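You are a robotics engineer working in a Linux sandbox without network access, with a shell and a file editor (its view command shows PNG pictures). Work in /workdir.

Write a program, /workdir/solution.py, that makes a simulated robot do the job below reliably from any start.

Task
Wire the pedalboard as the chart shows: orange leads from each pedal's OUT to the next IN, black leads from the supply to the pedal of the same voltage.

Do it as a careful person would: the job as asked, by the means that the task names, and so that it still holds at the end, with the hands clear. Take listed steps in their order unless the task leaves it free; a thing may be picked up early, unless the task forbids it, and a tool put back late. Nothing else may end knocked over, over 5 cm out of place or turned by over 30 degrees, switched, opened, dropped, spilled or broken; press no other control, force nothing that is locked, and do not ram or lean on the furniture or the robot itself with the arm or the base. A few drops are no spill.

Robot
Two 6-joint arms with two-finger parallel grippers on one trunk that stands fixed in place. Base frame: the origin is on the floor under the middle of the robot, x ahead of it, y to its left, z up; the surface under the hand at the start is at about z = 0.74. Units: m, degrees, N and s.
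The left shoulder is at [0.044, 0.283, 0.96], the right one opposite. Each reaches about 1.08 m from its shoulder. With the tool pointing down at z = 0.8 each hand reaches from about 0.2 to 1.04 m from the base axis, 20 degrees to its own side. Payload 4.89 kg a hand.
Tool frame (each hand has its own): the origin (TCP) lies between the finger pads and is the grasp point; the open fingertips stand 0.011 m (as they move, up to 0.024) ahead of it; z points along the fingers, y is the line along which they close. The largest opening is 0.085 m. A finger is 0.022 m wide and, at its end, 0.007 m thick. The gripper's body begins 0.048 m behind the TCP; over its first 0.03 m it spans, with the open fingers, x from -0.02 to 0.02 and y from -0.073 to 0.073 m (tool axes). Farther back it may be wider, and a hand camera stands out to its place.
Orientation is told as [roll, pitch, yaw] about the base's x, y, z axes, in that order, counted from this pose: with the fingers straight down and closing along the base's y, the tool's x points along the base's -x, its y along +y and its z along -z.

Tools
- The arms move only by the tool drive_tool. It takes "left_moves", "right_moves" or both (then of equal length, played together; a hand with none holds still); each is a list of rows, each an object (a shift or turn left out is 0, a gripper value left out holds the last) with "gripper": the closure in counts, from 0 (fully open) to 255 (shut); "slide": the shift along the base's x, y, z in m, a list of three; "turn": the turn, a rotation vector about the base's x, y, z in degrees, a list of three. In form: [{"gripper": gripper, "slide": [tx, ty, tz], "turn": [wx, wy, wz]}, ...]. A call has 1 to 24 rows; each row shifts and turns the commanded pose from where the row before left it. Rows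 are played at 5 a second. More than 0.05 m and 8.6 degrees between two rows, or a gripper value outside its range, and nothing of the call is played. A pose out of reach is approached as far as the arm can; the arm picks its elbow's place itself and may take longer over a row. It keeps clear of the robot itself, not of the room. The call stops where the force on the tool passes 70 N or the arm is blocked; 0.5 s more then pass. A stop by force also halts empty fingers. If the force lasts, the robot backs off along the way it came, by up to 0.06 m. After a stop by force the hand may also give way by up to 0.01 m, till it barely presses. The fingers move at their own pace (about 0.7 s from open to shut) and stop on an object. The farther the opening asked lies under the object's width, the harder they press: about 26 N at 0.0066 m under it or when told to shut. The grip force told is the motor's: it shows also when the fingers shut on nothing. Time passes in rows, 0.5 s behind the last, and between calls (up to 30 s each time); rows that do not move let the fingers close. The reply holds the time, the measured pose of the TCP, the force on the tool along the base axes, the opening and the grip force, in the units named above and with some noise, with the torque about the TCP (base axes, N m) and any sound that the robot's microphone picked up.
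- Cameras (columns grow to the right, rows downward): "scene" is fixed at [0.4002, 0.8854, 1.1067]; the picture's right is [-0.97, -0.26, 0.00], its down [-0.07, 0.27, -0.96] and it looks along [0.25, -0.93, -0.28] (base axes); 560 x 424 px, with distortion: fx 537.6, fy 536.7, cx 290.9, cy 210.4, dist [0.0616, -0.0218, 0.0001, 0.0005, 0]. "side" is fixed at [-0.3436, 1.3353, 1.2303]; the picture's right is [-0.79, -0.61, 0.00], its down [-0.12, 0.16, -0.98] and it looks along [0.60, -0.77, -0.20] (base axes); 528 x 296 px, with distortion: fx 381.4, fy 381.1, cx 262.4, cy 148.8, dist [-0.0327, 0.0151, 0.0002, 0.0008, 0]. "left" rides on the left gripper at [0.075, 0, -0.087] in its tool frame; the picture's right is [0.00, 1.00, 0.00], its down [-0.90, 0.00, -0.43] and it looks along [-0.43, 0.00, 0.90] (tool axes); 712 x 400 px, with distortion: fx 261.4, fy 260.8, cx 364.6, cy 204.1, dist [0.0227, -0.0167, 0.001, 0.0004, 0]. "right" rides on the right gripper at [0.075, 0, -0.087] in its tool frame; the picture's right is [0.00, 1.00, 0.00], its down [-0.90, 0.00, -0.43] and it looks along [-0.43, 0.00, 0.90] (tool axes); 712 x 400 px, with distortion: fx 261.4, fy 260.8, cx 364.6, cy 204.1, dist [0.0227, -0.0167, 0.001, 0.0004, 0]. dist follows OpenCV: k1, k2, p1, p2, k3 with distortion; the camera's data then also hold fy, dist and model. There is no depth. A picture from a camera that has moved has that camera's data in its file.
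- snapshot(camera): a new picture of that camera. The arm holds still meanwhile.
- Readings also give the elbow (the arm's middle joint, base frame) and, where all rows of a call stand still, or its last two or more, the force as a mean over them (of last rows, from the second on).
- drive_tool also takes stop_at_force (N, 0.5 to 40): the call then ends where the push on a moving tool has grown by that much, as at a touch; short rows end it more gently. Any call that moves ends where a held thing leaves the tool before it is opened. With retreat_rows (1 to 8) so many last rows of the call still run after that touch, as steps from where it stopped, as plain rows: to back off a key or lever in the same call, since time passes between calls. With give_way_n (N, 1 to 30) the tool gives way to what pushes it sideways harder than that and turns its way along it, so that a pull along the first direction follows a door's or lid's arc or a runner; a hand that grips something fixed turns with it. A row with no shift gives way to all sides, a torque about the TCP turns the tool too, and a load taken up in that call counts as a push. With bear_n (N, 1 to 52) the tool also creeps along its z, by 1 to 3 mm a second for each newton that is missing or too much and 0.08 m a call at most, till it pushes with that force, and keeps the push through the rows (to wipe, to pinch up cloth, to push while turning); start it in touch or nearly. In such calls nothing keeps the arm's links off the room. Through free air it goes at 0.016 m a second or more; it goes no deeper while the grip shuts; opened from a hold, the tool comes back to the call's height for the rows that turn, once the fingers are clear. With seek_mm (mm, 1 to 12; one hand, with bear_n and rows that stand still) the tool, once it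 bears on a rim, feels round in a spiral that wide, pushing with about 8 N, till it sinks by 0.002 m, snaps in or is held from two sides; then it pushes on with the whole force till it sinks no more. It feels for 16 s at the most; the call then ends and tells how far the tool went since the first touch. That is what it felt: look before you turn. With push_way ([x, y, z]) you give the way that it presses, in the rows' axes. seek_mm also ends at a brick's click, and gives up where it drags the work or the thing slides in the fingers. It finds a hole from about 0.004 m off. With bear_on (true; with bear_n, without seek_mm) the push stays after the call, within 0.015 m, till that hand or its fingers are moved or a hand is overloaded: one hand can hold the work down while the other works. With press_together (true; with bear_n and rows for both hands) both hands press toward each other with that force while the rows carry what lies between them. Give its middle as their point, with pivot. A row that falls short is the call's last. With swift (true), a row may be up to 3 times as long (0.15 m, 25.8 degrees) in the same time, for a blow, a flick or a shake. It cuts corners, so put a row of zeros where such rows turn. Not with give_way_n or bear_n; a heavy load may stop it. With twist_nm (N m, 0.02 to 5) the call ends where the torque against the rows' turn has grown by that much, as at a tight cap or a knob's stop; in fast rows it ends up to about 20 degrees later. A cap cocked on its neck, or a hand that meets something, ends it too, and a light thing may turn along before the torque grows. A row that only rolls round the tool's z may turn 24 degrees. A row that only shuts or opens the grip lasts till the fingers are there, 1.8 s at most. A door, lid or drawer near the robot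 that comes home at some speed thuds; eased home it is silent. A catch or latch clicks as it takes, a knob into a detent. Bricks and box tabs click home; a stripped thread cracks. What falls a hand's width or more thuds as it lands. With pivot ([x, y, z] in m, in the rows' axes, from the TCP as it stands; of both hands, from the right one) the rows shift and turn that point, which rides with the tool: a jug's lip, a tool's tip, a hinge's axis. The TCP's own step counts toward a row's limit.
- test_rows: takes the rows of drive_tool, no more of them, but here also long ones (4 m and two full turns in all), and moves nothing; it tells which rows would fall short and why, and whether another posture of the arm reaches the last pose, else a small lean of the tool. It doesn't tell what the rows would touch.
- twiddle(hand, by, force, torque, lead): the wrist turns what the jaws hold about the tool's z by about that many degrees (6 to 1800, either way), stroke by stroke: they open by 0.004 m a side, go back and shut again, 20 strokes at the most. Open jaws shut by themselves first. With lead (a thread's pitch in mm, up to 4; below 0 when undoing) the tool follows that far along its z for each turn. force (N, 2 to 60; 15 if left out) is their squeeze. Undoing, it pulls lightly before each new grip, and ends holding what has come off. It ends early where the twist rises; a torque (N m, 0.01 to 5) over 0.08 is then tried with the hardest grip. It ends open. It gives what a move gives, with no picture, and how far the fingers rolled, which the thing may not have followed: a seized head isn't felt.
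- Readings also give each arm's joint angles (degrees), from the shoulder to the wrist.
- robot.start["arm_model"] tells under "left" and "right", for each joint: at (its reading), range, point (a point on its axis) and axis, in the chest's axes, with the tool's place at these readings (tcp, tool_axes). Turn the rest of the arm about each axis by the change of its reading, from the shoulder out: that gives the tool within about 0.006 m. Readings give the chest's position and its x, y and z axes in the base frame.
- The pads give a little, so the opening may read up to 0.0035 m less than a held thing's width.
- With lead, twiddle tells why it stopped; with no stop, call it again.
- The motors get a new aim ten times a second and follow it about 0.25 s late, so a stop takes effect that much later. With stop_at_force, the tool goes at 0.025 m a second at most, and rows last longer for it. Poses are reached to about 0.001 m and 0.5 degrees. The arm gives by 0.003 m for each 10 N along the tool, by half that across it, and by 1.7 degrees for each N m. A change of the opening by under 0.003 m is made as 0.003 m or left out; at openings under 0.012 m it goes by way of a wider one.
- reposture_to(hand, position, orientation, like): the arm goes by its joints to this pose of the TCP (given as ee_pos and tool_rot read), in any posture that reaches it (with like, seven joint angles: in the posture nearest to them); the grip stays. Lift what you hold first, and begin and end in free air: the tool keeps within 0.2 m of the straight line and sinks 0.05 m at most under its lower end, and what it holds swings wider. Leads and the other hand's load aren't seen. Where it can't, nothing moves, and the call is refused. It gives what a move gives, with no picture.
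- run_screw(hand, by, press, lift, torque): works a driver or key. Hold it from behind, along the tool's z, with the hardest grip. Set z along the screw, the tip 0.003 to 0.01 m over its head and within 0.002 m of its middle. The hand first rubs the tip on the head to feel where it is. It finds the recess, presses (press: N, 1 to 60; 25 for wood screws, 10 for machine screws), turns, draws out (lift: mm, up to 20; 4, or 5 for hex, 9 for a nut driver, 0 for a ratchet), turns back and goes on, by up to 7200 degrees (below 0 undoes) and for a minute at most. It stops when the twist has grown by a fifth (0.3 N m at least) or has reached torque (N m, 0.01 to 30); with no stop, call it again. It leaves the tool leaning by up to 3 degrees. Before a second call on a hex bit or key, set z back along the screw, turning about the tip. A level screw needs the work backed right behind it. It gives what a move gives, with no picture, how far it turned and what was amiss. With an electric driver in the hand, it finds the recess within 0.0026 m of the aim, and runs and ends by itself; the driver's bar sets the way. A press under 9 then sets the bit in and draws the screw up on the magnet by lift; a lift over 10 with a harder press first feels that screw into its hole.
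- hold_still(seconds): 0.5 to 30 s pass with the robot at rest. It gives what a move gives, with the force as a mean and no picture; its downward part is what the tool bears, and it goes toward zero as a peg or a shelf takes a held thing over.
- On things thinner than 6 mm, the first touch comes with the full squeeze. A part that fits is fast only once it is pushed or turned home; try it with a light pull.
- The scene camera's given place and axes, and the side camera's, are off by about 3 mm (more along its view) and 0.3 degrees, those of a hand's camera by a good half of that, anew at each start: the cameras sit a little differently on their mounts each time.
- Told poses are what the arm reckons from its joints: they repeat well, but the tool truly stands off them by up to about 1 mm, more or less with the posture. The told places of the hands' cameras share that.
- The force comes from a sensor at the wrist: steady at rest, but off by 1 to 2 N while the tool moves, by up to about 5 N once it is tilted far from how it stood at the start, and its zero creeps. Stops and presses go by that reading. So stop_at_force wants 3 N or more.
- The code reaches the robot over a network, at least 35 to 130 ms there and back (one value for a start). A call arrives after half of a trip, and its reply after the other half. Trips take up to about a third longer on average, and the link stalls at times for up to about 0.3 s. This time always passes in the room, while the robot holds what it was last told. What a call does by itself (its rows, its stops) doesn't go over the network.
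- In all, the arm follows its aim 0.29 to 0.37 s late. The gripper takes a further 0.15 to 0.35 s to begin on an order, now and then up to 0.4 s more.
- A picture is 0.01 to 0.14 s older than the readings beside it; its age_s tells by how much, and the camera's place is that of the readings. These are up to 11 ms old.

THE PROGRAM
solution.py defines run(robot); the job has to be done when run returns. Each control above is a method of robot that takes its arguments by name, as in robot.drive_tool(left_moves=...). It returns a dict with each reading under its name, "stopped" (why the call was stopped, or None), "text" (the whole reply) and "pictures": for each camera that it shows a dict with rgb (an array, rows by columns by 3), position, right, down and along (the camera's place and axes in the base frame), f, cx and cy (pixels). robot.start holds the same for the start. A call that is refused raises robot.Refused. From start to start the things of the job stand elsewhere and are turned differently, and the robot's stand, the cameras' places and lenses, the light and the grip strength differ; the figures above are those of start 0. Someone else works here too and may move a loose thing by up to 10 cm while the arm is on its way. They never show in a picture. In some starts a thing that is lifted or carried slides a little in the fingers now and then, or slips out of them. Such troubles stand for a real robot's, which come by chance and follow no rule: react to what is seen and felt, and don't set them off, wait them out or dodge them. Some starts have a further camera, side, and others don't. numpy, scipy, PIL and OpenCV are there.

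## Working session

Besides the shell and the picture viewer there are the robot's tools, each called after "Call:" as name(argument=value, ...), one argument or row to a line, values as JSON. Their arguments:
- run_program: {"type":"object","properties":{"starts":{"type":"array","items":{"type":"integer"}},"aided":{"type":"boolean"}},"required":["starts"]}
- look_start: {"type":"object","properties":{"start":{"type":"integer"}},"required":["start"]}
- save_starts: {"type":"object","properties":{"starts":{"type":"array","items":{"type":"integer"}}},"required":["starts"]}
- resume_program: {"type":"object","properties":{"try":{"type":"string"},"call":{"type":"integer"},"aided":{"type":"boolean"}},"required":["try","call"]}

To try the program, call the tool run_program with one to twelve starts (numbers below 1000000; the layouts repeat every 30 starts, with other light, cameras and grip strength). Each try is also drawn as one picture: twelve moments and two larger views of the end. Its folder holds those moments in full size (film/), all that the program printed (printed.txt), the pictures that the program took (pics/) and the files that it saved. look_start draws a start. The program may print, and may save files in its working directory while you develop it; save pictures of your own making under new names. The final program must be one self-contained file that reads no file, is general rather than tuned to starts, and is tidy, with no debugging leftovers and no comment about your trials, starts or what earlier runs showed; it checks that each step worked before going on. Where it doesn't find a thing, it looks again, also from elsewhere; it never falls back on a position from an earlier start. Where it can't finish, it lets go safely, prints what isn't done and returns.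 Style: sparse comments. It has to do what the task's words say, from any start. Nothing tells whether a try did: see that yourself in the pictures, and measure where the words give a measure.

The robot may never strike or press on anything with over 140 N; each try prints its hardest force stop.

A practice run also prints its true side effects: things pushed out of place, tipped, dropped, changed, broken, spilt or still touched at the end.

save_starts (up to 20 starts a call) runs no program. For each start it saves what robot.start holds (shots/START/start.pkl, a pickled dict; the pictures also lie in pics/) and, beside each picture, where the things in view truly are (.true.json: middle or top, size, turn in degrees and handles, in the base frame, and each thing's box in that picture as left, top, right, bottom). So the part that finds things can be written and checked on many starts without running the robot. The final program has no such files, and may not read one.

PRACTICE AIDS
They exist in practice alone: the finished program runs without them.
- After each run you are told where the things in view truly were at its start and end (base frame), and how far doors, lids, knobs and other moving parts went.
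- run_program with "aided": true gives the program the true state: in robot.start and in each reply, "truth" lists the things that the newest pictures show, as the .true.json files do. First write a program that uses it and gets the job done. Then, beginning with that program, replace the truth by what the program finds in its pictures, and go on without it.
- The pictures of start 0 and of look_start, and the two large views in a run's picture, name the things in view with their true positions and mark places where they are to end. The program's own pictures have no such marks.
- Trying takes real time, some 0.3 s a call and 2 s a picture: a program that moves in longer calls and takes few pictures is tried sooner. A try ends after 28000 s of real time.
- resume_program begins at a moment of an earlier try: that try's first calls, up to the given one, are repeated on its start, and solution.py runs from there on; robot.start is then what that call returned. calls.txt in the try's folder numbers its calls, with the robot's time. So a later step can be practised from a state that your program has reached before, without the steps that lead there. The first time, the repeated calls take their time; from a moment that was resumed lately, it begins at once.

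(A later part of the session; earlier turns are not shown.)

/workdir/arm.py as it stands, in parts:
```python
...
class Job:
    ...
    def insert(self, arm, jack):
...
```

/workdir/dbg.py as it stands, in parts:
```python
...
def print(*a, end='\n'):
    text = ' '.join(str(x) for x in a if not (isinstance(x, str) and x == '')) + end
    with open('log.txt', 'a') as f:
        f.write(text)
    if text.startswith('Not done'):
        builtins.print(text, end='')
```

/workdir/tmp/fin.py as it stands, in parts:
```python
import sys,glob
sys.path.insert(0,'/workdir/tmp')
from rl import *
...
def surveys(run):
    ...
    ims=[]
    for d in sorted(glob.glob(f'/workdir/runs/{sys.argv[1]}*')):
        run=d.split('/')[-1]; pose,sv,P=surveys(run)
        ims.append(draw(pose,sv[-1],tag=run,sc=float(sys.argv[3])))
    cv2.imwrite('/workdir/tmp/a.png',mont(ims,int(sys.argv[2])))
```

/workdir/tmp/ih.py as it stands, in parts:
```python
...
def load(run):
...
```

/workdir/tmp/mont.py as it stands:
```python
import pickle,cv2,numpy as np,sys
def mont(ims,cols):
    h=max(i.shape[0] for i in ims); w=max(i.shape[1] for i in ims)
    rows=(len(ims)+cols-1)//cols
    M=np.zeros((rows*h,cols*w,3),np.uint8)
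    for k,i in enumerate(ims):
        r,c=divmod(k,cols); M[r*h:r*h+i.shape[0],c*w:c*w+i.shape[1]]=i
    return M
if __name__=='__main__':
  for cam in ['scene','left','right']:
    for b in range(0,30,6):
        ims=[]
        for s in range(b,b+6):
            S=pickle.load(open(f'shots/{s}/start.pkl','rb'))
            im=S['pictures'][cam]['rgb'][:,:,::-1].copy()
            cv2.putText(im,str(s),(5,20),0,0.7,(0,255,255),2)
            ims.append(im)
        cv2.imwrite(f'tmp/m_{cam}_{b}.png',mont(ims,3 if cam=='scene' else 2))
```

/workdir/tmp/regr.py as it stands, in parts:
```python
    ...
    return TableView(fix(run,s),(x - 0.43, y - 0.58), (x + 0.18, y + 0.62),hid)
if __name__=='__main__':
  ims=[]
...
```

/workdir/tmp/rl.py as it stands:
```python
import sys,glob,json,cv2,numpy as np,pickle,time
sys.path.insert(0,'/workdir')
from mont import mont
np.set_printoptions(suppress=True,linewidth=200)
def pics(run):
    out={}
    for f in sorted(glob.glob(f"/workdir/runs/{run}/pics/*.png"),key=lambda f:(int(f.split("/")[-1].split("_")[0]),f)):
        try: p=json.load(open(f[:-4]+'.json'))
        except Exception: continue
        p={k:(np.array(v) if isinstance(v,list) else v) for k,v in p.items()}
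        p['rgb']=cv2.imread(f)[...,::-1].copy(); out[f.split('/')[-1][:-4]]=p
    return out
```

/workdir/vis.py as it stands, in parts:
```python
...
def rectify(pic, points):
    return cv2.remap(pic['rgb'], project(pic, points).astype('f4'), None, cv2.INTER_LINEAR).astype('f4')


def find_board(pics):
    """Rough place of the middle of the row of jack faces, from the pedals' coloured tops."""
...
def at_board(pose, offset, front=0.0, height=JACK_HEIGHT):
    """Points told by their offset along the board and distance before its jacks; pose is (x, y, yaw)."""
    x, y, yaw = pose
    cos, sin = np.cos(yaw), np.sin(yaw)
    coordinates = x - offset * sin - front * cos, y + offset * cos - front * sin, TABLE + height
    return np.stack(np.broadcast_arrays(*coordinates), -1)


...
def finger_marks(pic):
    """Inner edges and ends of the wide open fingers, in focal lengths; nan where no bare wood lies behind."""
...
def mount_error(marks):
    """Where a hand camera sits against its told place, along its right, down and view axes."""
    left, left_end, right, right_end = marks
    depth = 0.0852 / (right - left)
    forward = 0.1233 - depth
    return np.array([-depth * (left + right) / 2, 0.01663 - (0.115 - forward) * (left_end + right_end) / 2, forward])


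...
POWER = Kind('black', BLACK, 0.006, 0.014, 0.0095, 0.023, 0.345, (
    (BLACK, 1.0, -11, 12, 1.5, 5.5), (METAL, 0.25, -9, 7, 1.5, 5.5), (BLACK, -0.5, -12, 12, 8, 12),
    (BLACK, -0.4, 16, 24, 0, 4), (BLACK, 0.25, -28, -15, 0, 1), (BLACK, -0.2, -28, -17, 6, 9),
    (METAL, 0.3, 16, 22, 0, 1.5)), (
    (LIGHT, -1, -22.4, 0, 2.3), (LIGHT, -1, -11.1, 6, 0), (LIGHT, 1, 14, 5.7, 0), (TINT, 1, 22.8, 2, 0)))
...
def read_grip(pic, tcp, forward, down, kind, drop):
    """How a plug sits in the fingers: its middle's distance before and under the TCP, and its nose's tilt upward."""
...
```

Call:
run_program(
  starts=[210,242,273,305,336,368,400,433,465,497,529,564],
)

```text
start 210: the program ran to its end; ended at 1181 s after 578 calls; force stops 0; side effects: none; picture: runs/036_start210/film.png
truly, at the start (base frame, m): patch lead middle [0.714, 0.265, 0.743]; patch plug middle [0.716, 0.38, 0.747], turned 1.0 degrees; patch plug middle [0.758, 0.378, 0.747], turned 4.0 degrees; patch lead middle [0.679, -0.027, 0.748]; patch plug middle [0.665, 0.09, 0.747], turned -170.0 degrees; patch plug middle [0.712, 0.08, 0.748], turned 173.0 degrees; patch lead middle [0.666, -0.303, 0.743]; patch plug middle [0.654, -0.185, 0.747], turned 3.0 degrees; patch plug middle [0.696, -0.188, 0.747], turned 142.0 degrees; power lead middle [0.48, 0.108, 0.743]; power plug middle [0.524, 0.207, 0.746], turned -9.0 degrees; power plug middle [0.559, 0.183, 0.746], turned -30.0 degrees; power lead middle [0.62, -0.055, 0.743]; power plug middle [0.55, 0.029, 0.746], turned 40.0 degrees; power plug middle [0.587, 0.048, 0.746], turned -162.0 degrees; power lead middle [0.444, -0.201, 0.743]
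truly, at the end (base frame, m): patch lead middle [0.625, 0.208, 0.758]; patch plug middle [0.738, 0.212, 0.776], turned -92.0 degrees; patch plug middle [0.736, 0.168, 0.776], turned -86.0 degrees; patch lead middle [0.633, 0.036, 0.761]; patch plug middle [0.727, -0.044, 0.776], turned 86.0 degrees; patch plug middle [0.734, 0.106, 0.776], turned -80.0 degrees; patch lead middle [0.608, -0.134, 0.76]; patch plug middle [0.724, -0.106, 0.776], turned 85.0 degrees; patch plug middle [0.722, -0.174, 0.776], turned 86.0 degrees; power lead middle [0.638, 0.16, 0.775]; power plug middle [0.725, 0.063, 0.776], turned -151.0 degrees; power plug middle [0.732, 0.243, 0.776], turned 88.0 degrees; power lead middle [0.623, 0.07, 0.76]; power plug middle [0.727, 0.138, 0.776], turned -94.0 degrees; power plug middle [0.722, 0.001, 0.776], turned 29.0 degrees; power lead middle [0.618, -0.018, 0.759]

start 242: the program ran to its end; ended at 1082 s after 525 calls; force stops 0; side effects: none; picture: runs/036_start242/film.png
truly, at the start (base frame, m): patch lead middle [0.572, 0.066, 0.743]; patch plug middle [0.541, 0.156, 0.747], turned 27.0 degrees; patch plug middle [0.582, 0.166, 0.747], turned 178.0 degrees; patch lead middle [0.541, -0.105, 0.745]; patch plug middle [0.547, 0.016, 0.747], turned 139.0 degrees; patch plug middle [0.588, 0.002, 0.747], turned 123.0 degrees; patch lead middle [0.581, -0.364, 0.743]; patch plug middle [0.552, -0.249, 0.747], turned 13.0 degrees; patch plug middle [0.594, -0.246, 0.747], turned 146.0 degrees; power lead middle [0.463, 0.191, 0.743]; power plug middle [0.489, 0.297, 0.746], turned 2.0 degrees; power plug middle [0.527, 0.279, 0.746], turned -19.0 degrees; power lead middle [0.513, -0.136, 0.742]; power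 plug middle [0.438, -0.057, 0.746], turned -154.0 degrees; power plug middle [0.473, -0.035, 0.746], turned -174.0 degrees; power lead middle [0.465, -0.331, 0.743]
truly, at the end (base frame, m): patch lead middle [0.55, 0.113, 0.759]; patch plug middle [0.644, 0.117, 0.776], turned 80.0 degrees; patch plug middle [0.642, 0.073, 0.776], turned 84.0 degrees; patch lead middle [0.526, -0.059, 0.759]; patch plug middle [0.639, 0.011, 0.776], turned -83.0 degrees; patch plug middle [0.633, -0.139, 0.776], turned 84.0 degrees; patch lead middle [0.515, -0.229, 0.759]; patch plug middle [0.631, -0.201, 0.776], turned 34.0 degrees; patch plug middle [0.628, -0.27, 0.776], turned 86.0 degrees; power lead middle [0.558, 0.049, 0.773]; power plug middle [0.63, -0.032, 0.776], turned -94.0 degrees; power plug middle [0.638, 0.148, 0.776], turned 92.0 degrees; power lead middle [0.529, -0.027, 0.761]; power plug middle [0.634, 0.042, 0.776], turned -89.0 degrees; power plug middle [0.628, -0.095, 0.776], turned 86.0 degrees; power lead middle [0.524, -0.115, 0.759]

start 273: the program ran to its end; ended at 1204 s after 591 calls; force stops 0; side effects: none; picture: runs/036_start273/film.png
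truly, at the start (base frame, m): patch lead middle [0.586, 0.089, 0.743]; patch plug middle [0.591, 0.208, 0.747], turned -2.0 degrees; patch plug middle [0.632, 0.199, 0.747], turned 124.0 degrees; patch lead middle [0.604, -0.058, 0.743]; patch plug middle [0.592, 0.06, 0.747], turned -1.0 degrees; patch plug middle [0.634, 0.057, 0.747], turned 147.0 degrees; patch lead middle [0.6, -0.305, 0.743]; patch plug middle [0.593, -0.186, 0.747], turned 1.0 degrees; patch plug middle [0.635, -0.191, 0.747], turned 138.0 degrees; power lead middle [0.551, 0.216, 0.742]; power plug middle [0.508, 0.313, 0.746], turned 127.0 degrees; power plug middle [0.548, 0.326, 0.746], turned 21.0 degrees; power lead middle [0.467, -0.097, 0.743]; power plug middle [0.5, 0.007, 0.746], turned -9.0 degrees; power plug middle [0.537, -0.013, 0.746], turned -16.0 degrees; power lead middle [0.474, -0.303, 0.743]
truly, at the end (base frame, m): patch lead middle [0.555, 0.143, 0.759]; patch plug middle [0.669, 0.17, 0.776], turned -85.0 degrees; patch plug middle [0.671, 0.126, 0.776], turned 88.0 degrees; patch lead middle [0.575, -0.003, 0.761]; patch plug middle [0.676, -0.086, 0.776], turned 90.0 degrees; patch plug middle [0.672, 0.064, 0.776], turned -86.0 degrees; patch lead middle [0.564, -0.187, 0.76]; patch plug middle [0.679, -0.148, 0.776], turned -87.0 degrees; patch plug middle [0.68, -0.217, 0.776], turned -47.0 degrees; power lead middle [0.594, 0.094, 0.769]; power plug middle [0.666, 0.02, 0.776], turned -92.0 degrees; power plug middle [0.661, 0.2, 0.776], turned 91.0 degrees; power lead middle [0.565, 0.018, 0.761]; power plug middle [0.664, 0.094, 0.776], turned -88.0 degrees; power plug middle [0.668, -0.042, 0.776], turned 52.0 degrees; power lead middle [0.568, -0.077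, 0.759]

start 305: the program ran to its end; ended at 1112 s after 556 calls; force stops 0; side effects: none; picture: runs/036_start305/film.png
truly, at the start (base frame, m): patch lead middle [0.629, 0.195, 0.744]; patch plug middle [0.656, 0.307, 0.747], turned 156.0 degrees; patch plug middle [0.691, 0.299, 0.747], turned 157.0 degrees; patch lead middle [0.626, -0.045, 0.743]; patch plug middle [0.599, 0.07, 0.747], turned 12.0 degrees; patch plug middle [0.641, 0.072, 0.747], turned 145.0 degrees; patch lead middle [0.59, -0.331, 0.744]; patch plug middle [0.593, -0.213, 0.747], turned 167.0 degrees; patch plug middle [0.635, -0.221, 0.747], turned 168.0 degrees; power lead middle [0.554, 0.183, 0.743]; power plug middle [0.47, 0.251, 0.746], turned 55.0 degrees; power plug middle [0.502, 0.278, 0.746], turned -162.0 degrees; power lead middle [0.541, -0.013, 0.743]; power plug middle [0.508, 0.09, 0.746], turned 26.0 degrees; power plug middle [0.55, 0.095, 0.746], turned 42.0 degrees; power lead middle [0.533, -0.344, 0.743]
truly, at the end (base frame, m): patch lead middle [0.561, 0.093, 0.761]; patch plug middle [0.674, 0.131, 0.776], turned -87.0 degrees; patch plug middle [0.674, 0.087, 0.776], turned 85.0 degrees; patch lead middle [0.567, -0.051, 0.759]; patch plug middle [0.676, 0.025, 0.776], turned 58.0 degrees; patch plug middle [0.678, -0.124, 0.776], turned 90.0 degrees; patch lead middle [0.565, -0.222, 0.759]; patch plug middle [0.679, -0.187, 0.776], turned 83.0 degrees; patch plug middle [0.681, -0.256, 0.776], turned 88.0 degrees; power lead middle [0.574, 0.078, 0.768]; power plug middle [0.669, -0.019, 0.776], turned -98.0 degrees; power plug middle [0.666, 0.162, 0.776], turned 77.0 degrees; power lead middle [0.568, -0.017, 0.761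]; power plug middle [0.668, 0.056, 0.776], turned -89.0 degrees; power plug middle [0.67, -0.081, 0.776], turned 89.0 degrees; power lead middle [0.567, -0.107, 0.759]

start 336: the program ran to its end; ended at 1234 s after 611 calls; force stops 0; side effects: none; picture: runs/036_start336/film.png
truly, at the start (base frame, m): patch lead middle [0.745, 0.209, 0.743]; patch plug middle [0.714, 0.324, 0.747], turned 171.0 degrees; patch plug middle [0.756, 0.327, 0.747], turned 173.0 degrees; patch lead middle [0.671, -0.16, 0.743]; patch plug middle [0.653, -0.047, 0.747], turned 14.0 degrees; patch plug middle [0.695, -0.047, 0.747], turned 83.0 degrees; patch lead middle [0.671, -0.35, 0.745]; patch plug middle [0.655, -0.232, 0.747], turned -122.0 degrees; patch plug middle [0.697, -0.234, 0.747], turned 38.0 degrees; power lead middle [0.595, 0.198, 0.743]; power plug middle [0.545, 0.295, 0.746], turned 43.0 degrees; power plug middle [0.585, 0.306, 0.746], turned 22.0 degrees; power lead middle [0.608, -0.064, 0.743]; power plug middle [0.567, 0.037, 0.746], turned 38.0 degrees; power plug middle [0.608, 0.045, 0.746], turned 28.0 degrees; power lead middle [0.643, -0.341, 0.742]
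truly, at the end (base frame, m): patch lead middle [0.636, 0.105, 0.754]; patch plug middle [0.744, 0.134, 0.776], turned -91.0 degrees; patch plug middle [0.744, 0.09, 0.776], turned 89.0 degrees; patch lead middle [0.701, -0.094, 0.775]; patch plug middle [0.743, 0.028, 0.776], turned -88.0 degrees; patch plug middle [0.74, -0.121, 0.776], turned -89.0 degrees; patch lead middle [0.623, -0.218, 0.76]; patch plug middle [0.739, -0.184, 0.776], turned -90.0 degrees; patch plug middle [0.738, -0.253, 0.776], turned -88.0 degrees; power lead middle [0.659, 0.059, 0.774]; power plug middle [0.735, -0.015, 0.776], turned -91.0 degrees; power plug middle [0.738, 0.166, 0.776], turned 88.0 degrees; power lead middle [0.634, -0.01, 0.759]; power plug middle [0.736, 0.059, 0.776], turned -89.0 degrees; power plug middle [0.734, -0.077, 0.776], turned 90.0 degrees; power lead middle [0.647, -0.092, 0.758]

start 368: the program ran to its end; ended at 960 s after 481 calls; force stops 0; side effects: none; picture: runs/036_start368/film.png
truly, at the start (base frame, m): patch lead middle [0.573, 0.283, 0.743]; patch plug middle [0.614, 0.395, 0.747], turned -23.0 degrees; patch plug middle [0.651, 0.373, 0.747], turned 116.0 degrees; patch lead middle [0.656, -0.066, 0.743]; patch plug middle [0.594, 0.035, 0.747], turned 93.0 degrees; patch plug middle [0.633, 0.05, 0.747], turned -162.0 degrees; patch lead middle [0.622, -0.266, 0.743]; patch plug middle [0.613, -0.148, 0.747], turned 3.0 degrees; patch plug middle [0.655, -0.152, 0.747], turned 46.0 degrees; power lead middle [0.474, 0.173, 0.743]; power plug middle [0.397, 0.25, 0.746], turned 58.0 degrees; power plug middle [0.432, 0.274, 0.746], turned 45.0 degrees; power lead middle [0.487, -0.021, 0.742]; power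 plug middle [0.458, 0.087, 0.746], turned 155.0 degrees; power plug middle [0.498, 0.076, 0.746], turned -10.0 degrees; power lead middle [0.477, -0.178, 0.743]
truly, at the end (base frame, m): patch lead middle [0.577, 0.185, 0.759]; patch plug middle [0.693, 0.206, 0.776], turned -87.0 degrees; patch plug middle [0.692, 0.162, 0.776], turned -84.0 degrees; patch lead middle [0.585, 0.016, 0.77]; patch plug middle [0.691, 0.1, 0.776], turned -91.0 degrees; patch plug middle [0.688, -0.05, 0.776], turned -90.0 degrees; patch lead middle [0.572, -0.142, 0.76]; patch plug middle [0.688, -0.112, 0.776], turned 88.0 degrees; patch plug middle [0.686, -0.181, 0.776], turned 88.0 degrees; power lead middle [0.587, 0.144, 0.768]; power plug middle [0.686, 0.237, 0.776], turned -91.0 degrees; power plug middle [0.683, 0.056, 0.776], turned -156.0 degrees; power lead middle [0.588, 0.035, 0.78]; power plug middle [0.684, 0.131, 0.776], turned -91.0 degrees; power plug middle [0.682, -0.006, 0.776], turned 97.0 degrees; power lead middle [0.586, -0.024, 0.778]

start 400: the program ran to its end; ended at 1413 s after 673 calls; force stops 0; side effects: none; picture: runs/036_start400/film.png
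truly, at the start (base frame, m): patch lead middle [0.62, 0.267, 0.743]; patch plug middle [0.582, 0.38, 0.747], turned 170.0 degrees; patch plug middle [0.624, 0.386, 0.747], turned 12.0 degrees; patch lead middle [0.588, 0.007, 0.743]; patch plug middle [0.545, 0.118, 0.747], turned 19.0 degrees; patch plug middle [0.587, 0.126, 0.747], turned 154.0 degrees; patch lead middle [0.545, -0.304, 0.743]; patch plug middle [0.542, -0.185, 0.747], turned -1.0 degrees; patch plug middle [0.584, -0.192, 0.747], turned 138.0 degrees; power lead middle [0.415, 0.248, 0.743]; power plug middle [0.443, 0.353, 0.746], turned 0.0 degrees; power plug middle [0.48, 0.335, 0.746], turned -20.0 degrees; power lead middle [0.486, -0.014, 0.743]; power plug middle [0.412, 0.065, 0.746], turned 58.0 degrees; power plug middle [0.447, 0.087, 0.746], turned 38.0 degrees; power lead middle [0.448, -0.301, 0.743]
truly, at the end (base frame, m): patch lead middle [0.589, 0.102, 0.792]; patch plug middle [0.64, 0.182, 0.776], turned -92.0 degrees; patch plug middle [0.638, 0.139, 0.776], turned 87.0 degrees; patch lead middle [0.532, 0.008, 0.76]; patch plug middle [0.628, -0.073, 0.776], turned 87.0 degrees; patch plug middle [0.635, 0.077, 0.776], turned -90.0 degrees; patch lead middle [0.509, -0.163, 0.76]; patch plug middle [0.625, -0.135, 0.776], turned -86.0 degrees; patch plug middle [0.622, -0.204, 0.776], turned 86.0 degrees; power lead middle [0.56, 0.107, 0.771]; power plug middle [0.626, 0.033, 0.776], turned -115.0 degrees; power plug middle [0.634, 0.214, 0.776], turned 87.0 degrees; power lead middle [0.526, 0.04, 0.763]; power plug middle [0.629, 0.108, 0.776], turned -93.0 degrees; power plug middle [0.623, -0.029, 0.776], turned -70.0 degrees; power lead middle [0.519, -0.049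, 0.758]

start 433: the program ran to its end; ended at 1150 s after 550 calls; force stops 0; side effects: none; picture: runs/036_start433/film.png
truly, at the start (base frame, m): patch lead middle [0.671, 0.266, 0.743]; patch plug middle [0.649, 0.382, 0.747], turned 8.0 degrees; patch plug middle [0.691, 0.383, 0.747], turned 178.0 degrees; patch lead middle [0.622, -0.049, 0.743]; patch plug middle [0.606, 0.069, 0.747], turned 5.0 degrees; patch plug middle [0.648, 0.067, 0.747], turned 144.0 degrees; patch lead middle [0.603, -0.352, 0.743]; patch plug middle [0.605, -0.234, 0.747], turned -3.0 degrees; patch plug middle [0.646, -0.242, 0.747], turned 135.0 degrees; power lead middle [0.495, 0.166, 0.743]; power plug middle [0.494, 0.275, 0.746], turned 16.0 degrees; power plug middle [0.535, 0.267, 0.746], turned -5.0 degrees; power lead middle [0.535, -0.086, 0.743]; power plug middle [0.476, 0.005, 0.746], turned 48.0 degrees; power plug middle [0.515, 0.021, 0.746], turned 27.0 degrees; power lead middle [0.475, -0.288, 0.743]
truly, at the end (base frame, m): patch lead middle [0.583, 0.14, 0.765]; patch plug middle [0.692, 0.186, 0.776], turned -91.0 degrees; patch plug middle [0.691, 0.142, 0.776], turned 89.0 degrees; patch lead middle [0.579, 0.006, 0.759]; patch plug middle [0.69, 0.08, 0.776], turned -89.0 degrees; patch plug middle [0.688, -0.07, 0.776], turned 11.0 degrees; patch lead middle [0.571, -0.166, 0.76]; patch plug middle [0.686, -0.132, 0.776], turned -90.0 degrees; patch plug middle [0.686, -0.201, 0.776], turned -80.0 degrees; power lead middle [0.588, 0.128, 0.77]; power plug middle [0.682, 0.036, 0.776], turned -102.0 degrees; power plug middle [0.685, 0.217, 0.776], turned 92.0 degrees; power lead middle [0.581, 0.042, 0.76];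 power plug middle [0.684, 0.111, 0.776], turned -89.0 degrees; power plug middle [0.681, -0.026, 0.776], turned 93.0 degrees; power lead middle [0.578, -0.049, 0.759]

start 465: the program ran to its end; ended at 1145 s after 548 calls; force stops 0; side effects: none; picture: runs/036_start465/film.png
truly, at the start (base frame, m): patch lead middle [0.639, 0.25, 0.743]; patch plug middle [0.665, 0.365, 0.747], turned -17.0 degrees; patch plug middle [0.704, 0.351, 0.747], turned -6.0 degrees; patch lead middle [0.636, -0.056, 0.743]; patch plug middle [0.609, 0.06, 0.747], turned 11.0 degrees; patch plug middle [0.651, 0.062, 0.747], turned 147.0 degrees; patch lead middle [0.64, -0.347, 0.745]; patch plug middle [0.605, -0.233, 0.747], turned -172.0 degrees; patch plug middle [0.646, -0.228, 0.747], turned -173.0 degrees; power lead middle [0.423, 0.189, 0.743]; power plug middle [0.409, 0.297, 0.746], turned 23.0 degrees; power plug middle [0.45, 0.295, 0.746], turned 2.0 degrees; power lead middle [0.454, -0.071, 0.743]; power plug middle [0.474, 0.035, 0.746], turned 5.0 degrees; power plug middle [0.513, 0.02, 0.746], turned -16.0 degrees; power lead middle [0.573, -0.322, 0.743]
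truly, at the end (base frame, m): patch lead middle [0.562, 0.163, 0.759]; patch plug middle [0.676, 0.186, 0.776], turned -87.0 degrees; patch plug middle [0.678, 0.142, 0.776], turned -87.0 degrees; patch lead middle [0.573, 0.001, 0.759]; patch plug middle [0.68, 0.08, 0.776], turned -87.0 degrees; patch plug middle [0.686, -0.069, 0.776], turned -70.0 degrees; patch lead middle [0.574, -0.171, 0.759]; patch plug middle [0.688, -0.132, 0.776], turned -86.0 degrees; patch plug middle [0.691, -0.2, 0.776], turned 84.0 degrees; power lead middle [0.591, 0.124, 0.765]; power plug middle [0.675, 0.036, 0.776], turned 93.0 degrees; power plug middle [0.668, 0.217, 0.776], turned -87.0 degrees; power lead middle [0.573, 0.038, 0.759]; power plug middle [0.672, 0.111, 0.776], turned -76.0 degrees; power plug middle [0.677, -0.026, 0.776], turned 90.0 degrees; power lead middle [0.592, -0.044, 0.758]

start 497: the program ran to its end; ended at 1168 s after 566 calls; force stops 0; side effects: none; picture: runs/036_start497/film.png
truly, at the start (base frame, m): patch lead middle [0.739, 0.226, 0.743]; patch plug middle [0.713, 0.316, 0.747], turned 49.0 degrees; patch plug middle [0.747, 0.34, 0.747], turned 50.0 degrees; patch lead middle [0.634, -0.135, 0.743]; patch plug middle [0.647, -0.017, 0.747], turned -9.0 degrees; patch plug middle [0.688, -0.029, 0.747], turned 129.0 degrees; patch lead middle [0.687, -0.389, 0.743]; patch plug middle [0.662, -0.273, 0.747], turned 10.0 degrees; patch plug middle [0.704, -0.271, 0.747], turned 148.0 degrees; power lead middle [0.53, 0.208, 0.743]; power plug middle [0.561, 0.313, 0.746], turned -1.0 degrees; power plug middle [0.598, 0.293, 0.746], turned -22.0 degrees; power lead middle [0.558, -0.086, 0.743]; power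 plug middle [0.561, 0.022, 0.746], turned 14.0 degrees; power plug middle [0.602, 0.013, 0.746], turned -7.0 degrees; power lead middle [0.57, -0.365, 0.743]
truly, at the end (base frame, m): patch lead middle [0.649, 0.164, 0.759]; patch plug middle [0.741, 0.136, 0.776], turned 84.0 degrees; patch plug middle [0.74, 0.092, 0.776], turned -90.0 degrees; patch lead middle [0.626, -0.041, 0.76]; patch plug middle [0.738, 0.03, 0.776], turned -90.0 degrees; patch plug middle [0.734, -0.12, 0.776], turned 76.0 degrees; patch lead middle [0.616, -0.211, 0.759]; patch plug middle [0.732, -0.182, 0.776], turned -78.0 degrees; patch plug middle [0.73, -0.25, 0.776], turned 86.0 degrees; power lead middle [0.66, 0.064, 0.772]; power plug middle [0.73, -0.014, 0.776], turned -97.0 degrees; power plug middle [0.735, 0.167, 0.776], turned -94.0 degrees; power lead middle [0.629, -0.009, 0.76]; power plug middle [0.732, 0.061, 0.776], turned -91.0 degrees; power plug middle [0.728, -0.075, 0.776], turned -98.0 degrees; power lead middle [0.642, -0.089, 0.757]

start 529: the program ran to its end; ended at 1200 s after 586 calls; force stops 0; side effects: none; picture: runs/036_start529/film.png
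truly, at the start (base frame, m): patch lead middle [0.742, 0.162, 0.743]; patch plug middle [0.697, 0.269, 0.747], turned 23.0 degrees; patch plug middle [0.737, 0.283, 0.747], turned 101.0 degrees; patch lead middle [0.718, -0.138, 0.743]; patch plug middle [0.688, -0.023, 0.747], turned 12.0 degrees; patch plug middle [0.73, -0.02, 0.747], turned 151.0 degrees; patch lead middle [0.711, -0.436, 0.743]; patch plug middle [0.687, -0.32, 0.747], turned 9.0 degrees; patch plug middle [0.729, -0.319, 0.747], turned 148.0 degrees; power lead middle [0.618, 0.144, 0.743]; power plug middle [0.609, 0.252, 0.746], turned 20.0 degrees; power plug middle [0.65, 0.248, 0.746], turned 0.0 degrees; power lead middle [0.629, -0.163, 0.743]; power plug middle [0.595, -0.06, 0.746], turned 33.0 degrees; power plug middle [0.637, -0.055, 0.746], turned 13.0 degrees; power lead middle [0.556, -0.386, 0.743]
truly, at the end (base frame, m): patch lead middle [0.657, 0.005, 0.758]; patch plug middle [0.772, 0.024, 0.776], turned 62.0 degrees; patch plug middle [0.772, -0.02, 0.776], turned 73.0 degrees; patch lead middle [0.665, -0.157, 0.759]; patch plug middle [0.773, -0.082, 0.776], turned 90.0 degrees; patch plug middle [0.775, -0.232, 0.776], turned 89.0 degrees; patch lead middle [0.661, -0.329, 0.759]; patch plug middle [0.776, -0.294, 0.776], turned -88.0 degrees; patch plug middle [0.777, -0.363, 0.776], turned 89.0 degrees; power lead middle [0.672, -0.034, 0.771]; power plug middle [0.767, -0.126, 0.776], turned -91.0 degrees; power plug middle [0.764, 0.055, 0.776], turned -88.0 degrees; power lead middle [0.665, -0.123, 0.761]; power plug middle [0.766, -0.051, 0.776], turned -91.0 degrees; power plug middle [0.767, -0.188, 0.776], turned -87.0 degrees; power lead middle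 [0.664, -0.213, 0.759]

start 564: the program ran to its end; ended at 1078 s after 528 calls; force stops 0; side effects: none; picture: runs/036_start564/film.png
truly, at the start (base frame, m): patch lead middle [0.59, 0.272, 0.743]; patch plug middle [0.624, 0.381, 0.747], turned -16.0 degrees; patch plug middle [0.664, 0.367, 0.747], turned -14.0 degrees; patch lead middle [0.569, -0.065, 0.743]; patch plug middle [0.549, 0.039, 0.747], turned -3.0 degrees; patch plug middle [0.591, 0.033, 0.747], turned 14.0 degrees; patch lead middle [0.584, -0.243, 0.743]; patch plug middle [0.547, -0.13, 0.747], turned 112.0 degrees; patch plug middle [0.589, -0.124, 0.747], turned 61.0 degrees; power lead middle [0.54, 0.34, 0.743]; power plug middle [0.509, 0.444, 0.746], turned 26.0 degrees; power plug middle [0.551, 0.448, 0.746], turned 23.0 degrees; power lead middle [0.388, -0.059, 0.743]; power plug middle [0.425, 0.043, 0.746], turned -5.0 degrees; power plug middle [0.461, 0.021, 0.746], turned -25.0 degrees; power lead middle [0.477, -0.317, 0.743]
truly, at the end (base frame, m): patch lead middle [0.515, 0.205, 0.759]; patch plug middle [0.629, 0.216, 0.776], turned -87.0 degrees; patch plug middle [0.629, 0.172, 0.776], turned 79.0 degrees; patch lead middle [0.529, 0.024, 0.757]; patch plug middle [0.628, 0.11, 0.776], turned -86.0 degrees; patch plug middle [0.629, -0.04, 0.776], turned -83.0 degrees; patch lead middle [0.514, -0.137, 0.76]; patch plug middle [0.629, -0.102, 0.776], turned -88.0 degrees; patch plug middle [0.629, -0.171, 0.776], turned 84.0 degrees; power lead middle [0.548, 0.142, 0.772]; power plug middle [0.622, 0.066, 0.776], turned -93.0 degrees; power plug middle [0.622, 0.247, 0.776], turned 89.0 degrees; power lead middle [0.521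, 0.07, 0.759]; power plug middle [0.622, 0.141, 0.776], turned -86.0 degrees; power plug middle [0.621, 0.004, 0.776], turned 87.0 degrees; power lead middle [0.537, -0.013, 0.757]
```

```bash
cd /workdir; cp solution.py tmp/solution_final1.py; cp vis.py tmp/vis_v6f.py; cp arm.py tmp/arm_v6f.py; wc -c runs/036_*/printed.txt; cat > tmp/endview.py <<'EOF'
import sys
sys.path.insert(0,'/workdir/tmp')
from fin import *
ims=[]
for d in sorted(glob.glob(f'/workdir/runs/{sys.argv[1]}*')):
    run=d.split('/')[-1]; pose,sv,P=surveys(run); s=sv[-1]
    pose=find_board(s[:2])[1]
    off,fr=np.meshgrid(np.arange(0.29,-0.27,-0.0009),np.arange(-0.03,0.16,0.0009))
    pts=at_board(pose,off,fr,0.036); im=np.zeros(off.shape+(3,),'f4')
    for p,m in ((s[0],off>0.053),(s[1],off<=0.053)): im[m]=rectify(p,pts)[m]
    im=(255*(np.clip(im,0,255)/255)**0.6).astype('u1')[...,::-1].copy()
    cv2.putText(im,f'{run} surveys {len(sv)}',(5,im.shape[0]-8),0,0.5,(0,255,255),1); ims.append(im)
cv2.imwrite('/workdir/tmp/a.png',mont(ims,3))
EOF
python3 tmp/endview.py 036
```

```text
0 runs/036_start210/printed.txt
0 runs/036_start242/printed.txt
0 runs/036_start273/printed.txt
0 runs/036_start305/printed.txt
0 runs/036_start336/printed.txt
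0 runs/036_start368/printed.txt
0 runs/036_start400/printed.txt
0 runs/036_start433/printed.txt
0 runs/036_start465/printed.txt
0 runs/036_start497/printed.txt
0 runs/036_start529/printed.txt
0 runs/036_start564/printed.txt
0 total
```

View /workdir/tmp/a.png

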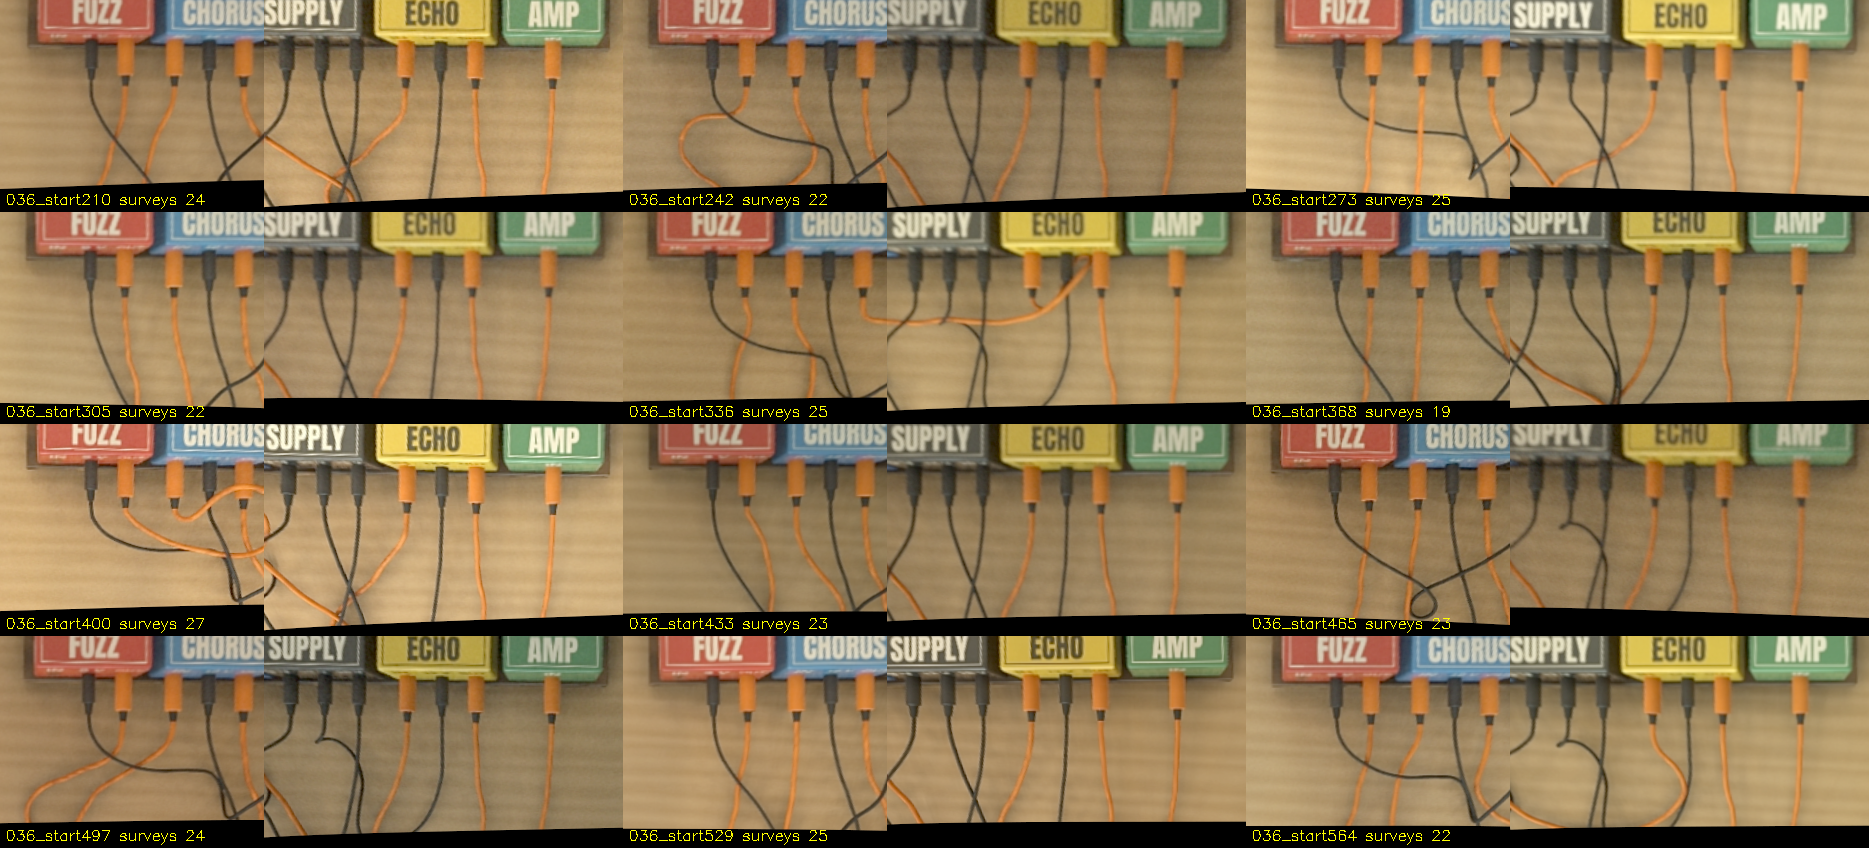

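```bash
cd /workdir; cat tmp/seq2.py | head -20; python3 tmp/seq2.py 036_start400 5 0.46 "list(range(2,27))" -0.36 0.46 -0.03 0.40; cat > tmp/events.py <<'EOF'
import sys,glob,json
import numpy as np
for d in sorted(glob.glob(f'/workdir/runs/{sys.argv[1]}*')):
    s=''
    for f in sorted(glob.glob(d+'/pics/*.json'),key=lambda f:int(f.split('/')[-1].split('_')[0])):
        if 'true' in f or f.split('/')[-1].startswith('000'): continue
        z=json.load(open(f))['position'][2]-0.74-0.087
        s+='S' if abs(z-0.29)<0.005 else 'h' if abs(z-0.13)<0.005 else 'i' if abs(z-0.076)<0.005 else '.'
    print(d.split('/')[-1], s.lstrip('.').replace('SSSS',' '))
EOF
python3 tmp/events.py 036
```

```text
import sys
sys.path.insert(0,'/workdir/tmp')
from fin import *
# run cols scale idx  o0 o1 f0 f1
run=sys.argv[1]; cols=int(sys.argv[2]); sc=float(sys.argv[3]); idx=eval(sys.argv[4]); o0,o1,f0,f1=map(float,sys.argv[5:9])
pose,sv,P=surveys(run)
print(len(sv),pose)
def draw2(pose,s,tag,sc):
    hid=[box_corners(pose,(-0.2,0.2),(-0.1,-0.3),(0,0.001))]
    v=TableView(s,(pose[0]-f1,pose[1]+o0),(pose[0]-f0,pose[1]+o1),hid)
    im=(255*(np.clip(v.rgb,0,255)/255)**0.7).astype('u1')[::-1,::-1,::-1].copy()
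    if sc!=1: im=cv2.resize(im,None,fx=sc,fy=sc,interpolation=cv2.INTER_AREA if sc<1 else cv2.INTER_CUBIC)
    cv2.putText(im,tag,(5,18),0,0.6,(0,255,255),2); return im
cv2.imwrite('/workdir/tmp/a.png',mont([draw2(pose,sv[i],str(i),sc) for i in idx if i<len(sv)],cols))
27 [ 0.64003046  0.00374497 -0.03490659]
036_start210  h h h h h h h hi hi h h hi hi h hi hi hi hi hi hi h hi hi 
036_start242  h h h h h h h hi hi h hi hi h hi hi hi hi hi hi hi hi 
036_start273  h h h h h h h h hi hi h h h hi hi h hi hi hi hi hi hi hi hi 
036_start305  h h h h h h h hi hi h hi hii h hi hi hi hi hi hi hi hi 
036_start336  h h h h h h h hi hi h hi hi h hi h hi hi hi hi hi hi h hi hi 
036_start368  h h h h hi hi h hi hi h hi hi hi hi hi hi hi hi 
036_start400  h h h h h h h h hi hi h h h hi hi h hi hi hi hi h hi hiii hi hi hi 
036_start433  h h h h h h h hi hi h hi hi h h hi hi hi hi hi hi hi hi 
036_start465  h h h h h h hi hi h h hi hi h h hi hi hi hi hi hi hi hi 
036_start497  h h h h h h h h h hi hi h hi hi h hi hi hi hi hi hi hi hi 
036_start529  h h h h h h h h hi hi h h h hi hi h hi hi hi hi hi hi hi hi 
036_start564  h h h h h h h hi hi h hi hi h hi hi hi hi hi hi hi hi 
```

View /workdir/tmp/a.png

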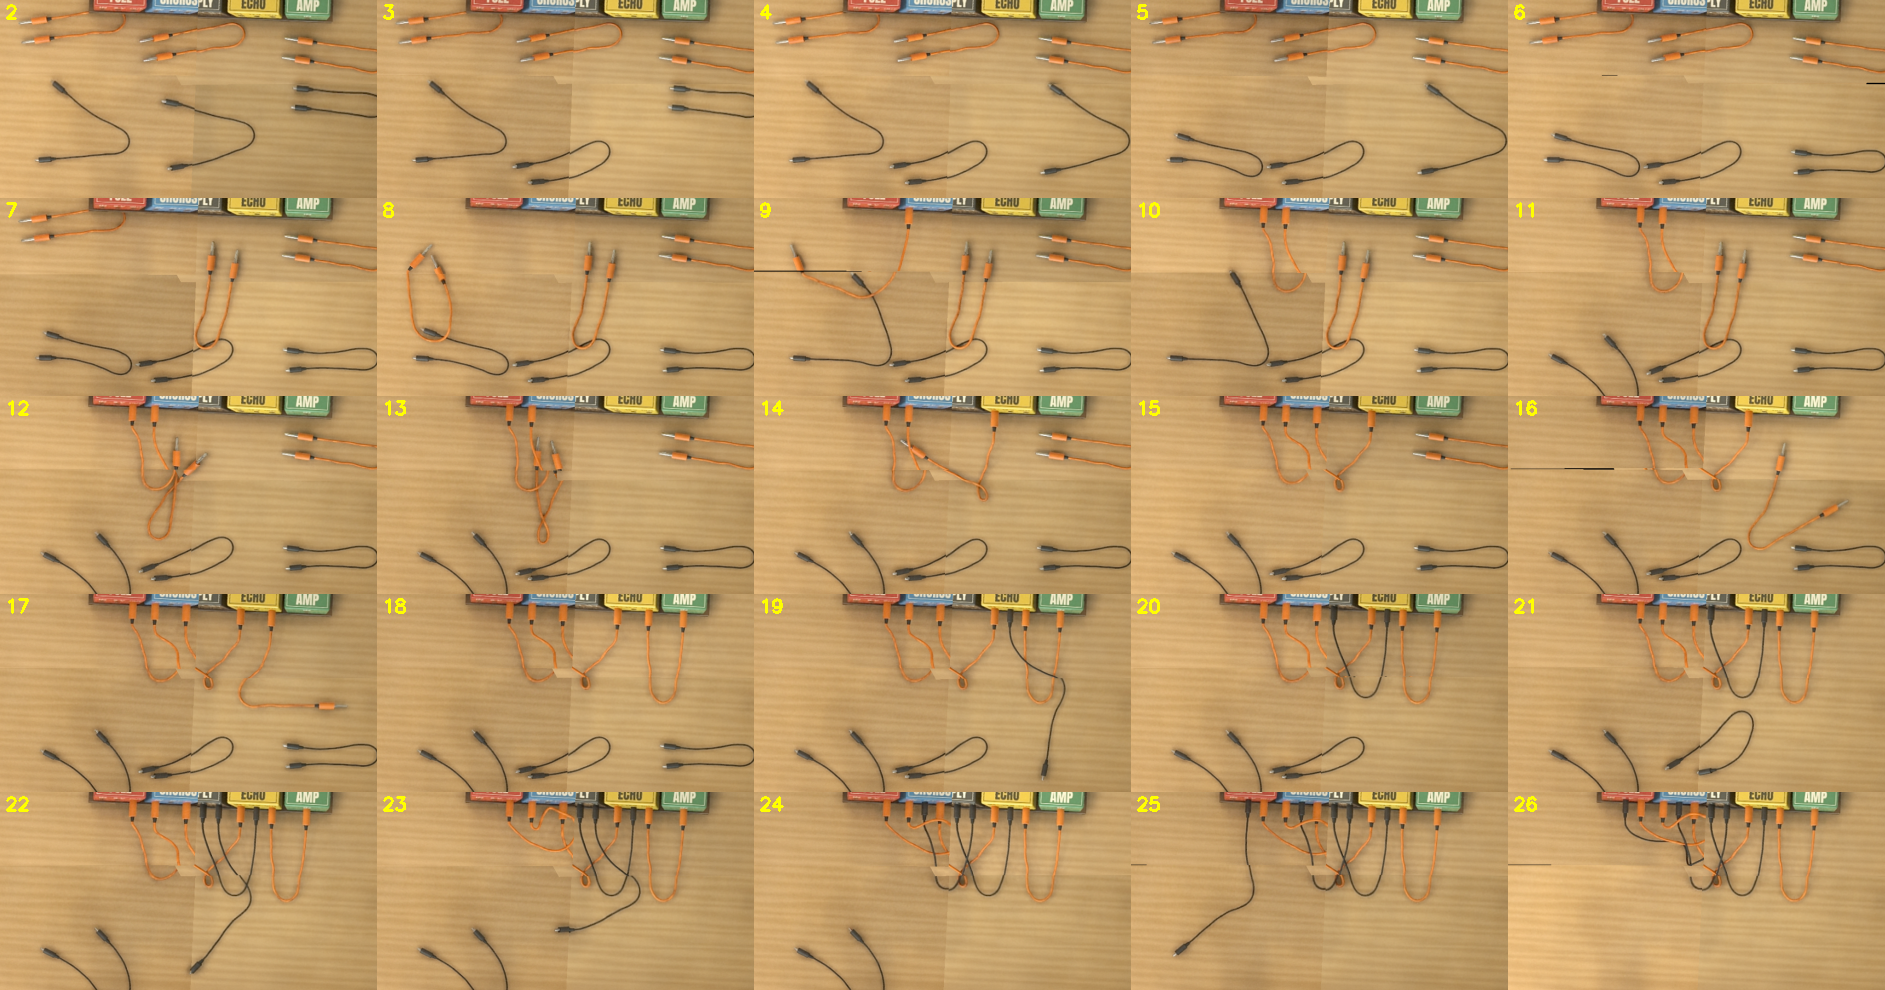

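```bash
cd /workdir; cat > tmp/sights.py <<'EOF'
import sys
sys.path.insert(0,'/workdir/tmp')
from rl import *
run=sys.argv[1]; P=pics(run)
ks=[k for k in P if not k.startswith('000') and abs(P[k]['position'][2]-0.74-0.087-0.076)<0.005]
ims=[]
for i in eval(sys.argv[2]):
    k=ks[i]; im=cv2.resize((255*(P[k]['rgb'][60:400,180:550]/255.)**0.7).astype('u1')[::-1,::-1,::-1].copy(),None,fx=1.3,fy=1.3,interpolation=cv2.INTER_CUBIC)
    cv2.putText(im,k,(5,18),0,0.6,(0,255,255),2); ims.append(im)
print(ks)
cv2.imwrite('/workdir/tmp/a.png',mont(ims,4))
EOF
python3 tmp/sights.py 036_start400 "[9,10,11,12]"; cat tmp/callof.py; 
```

```text
['222_left', '253_left', '349_left', '380_left', '438_right', '468_right', '498_right', '527_right', '573_left', '602_right', '616_right', '629_right', '661_left', '690_left', '718_left']
import sys,glob
# call number of a picture
run,pic=sys.argv[1],int(sys.argv[2])
nums=sorted(int(f.split('/')[-1].split('_')[0]) for f in glob.glob(f'/workdir/runs/{run}/pics/*.png'))
nums=[n for n in nums if n>0]
snaps=[l.split() for l in open(f'/workdir/runs/{run}/calls.txt') if 'snapshot' in l]
print(len(nums),len(snaps),snaps[nums.index(pic)])
```

View /workdir/tmp/a.png

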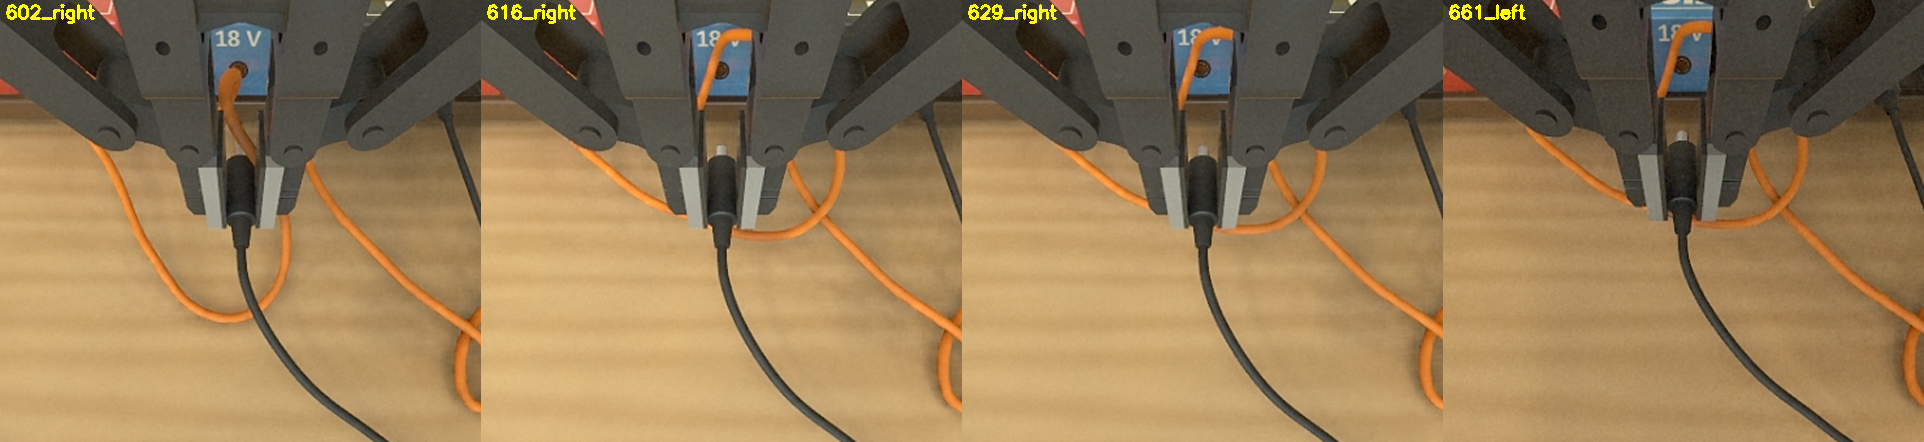

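```bash
cd /workdir; cat > tmp/rg2.py <<'EOF'
import sys
sys.path.insert(0,'/workdir/tmp')
from rl import *
from vis import *
def mounts(P):
    m={}
    for side in ('left','right'):
        ks=[k for k in P if side in k and not k.startswith('000') and abs(P[k]['position'][2]-0.74-0.087-0.16)<0.005]
        m[side]=mount_error(np.nanmean([finger_marks(P[k]) for k in ks[-2:]],0))
    return m
if __name__=='__main__':
  run=sys.argv[1]; P=pics(run); M=mounts(P); print(M)
  ks=[k for k in P if not k.startswith('000') and abs(P[k]['position'][2]-0.74-0.087-0.076)<0.005]
  ims=[]
  for k in ks[6:]:
    p=dict(P[k]); side=k.split('_')[1]
    r=p['right']; 
    down=np.array([0,0,-1.]); fwd=p['along']*[1,1,0]; fwd/=np.linalg.norm(fwd)
    tcp=p['position']+0.075*fwd+0.087*down
    p['position']=p['position']+M[side]@np.array([p['right'],p['down'],p['along']])
    out=[]
    for gap in (0.0012,0.0035):
        drop=0.0243+gap-0.006
        s,d,t=read_grip(p,tcp,fwd,down,POWER,drop); out.append((round(s*1e3,1),round(d*1e3,1),round(np.degrees(t),1)))
    print(k,np.array(out).tolist())
    a,b=np.meshgrid(np.arange(0.045,-0.04,-0.0002),np.arange(0.018,-0.018,-0.0002),indexing='ij')
    im=rectify(p,tcp+0.0195*down+a[...,None]*fwd+b[...,None]*r)
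    im=(255*(np.clip(im,0,255)/255)**0.6).astype('u1')[...,::-1].copy(); cv2.putText(im,k,(5,18),0,0.6,(0,255,255),2); ims.append(im)
  cv2.imwrite('/workdir/tmp/a.png',mont(ims,10))
EOF
python3 tmp/rg2.py 036_start400; python3 tmp/callof.py 036_start400 602; python3 tmp/callof.py 036_start400 661
```

```text
{'left': array([-0.00037804, -0.00132924,  0.00328596]), 'right': array([0.00018216, 0.00139189, 0.00126719])}
498_right [[3.0, 19.3, 0.6], [4.6, 21.2, 1.7]]
527_right [[3.4, 19.3, 0.9], [4.8, 21.0, 2.0]]
573_left [[3.4, 19.3, 0.9], [5.0, 21.2, 2.0]]
602_right [[1.7, 19.5, -0.3], [3.2, 21.4, 1.1]]
616_right [[2.4, 19.5, 0.0], [3.8, 21.2, 1.1]]
629_right [[1.7, 19.3, -0.9], [3.5, 21.6, 0.6]]
661_left [[5.8, 19.1, 1.7], [7.3, 20.8, 2.9]]
690_left [[1.1, 19.5, -0.6], [2.7, 21.4, 0.6]]
718_left [[3.4, 19.3, 1.1], [4.8, 21.0, 2.3]]
159 159 ['544', '1149.0', 's', 'snapshot']
159 159 ['601', '1259.3', 's', 'snapshot']
```

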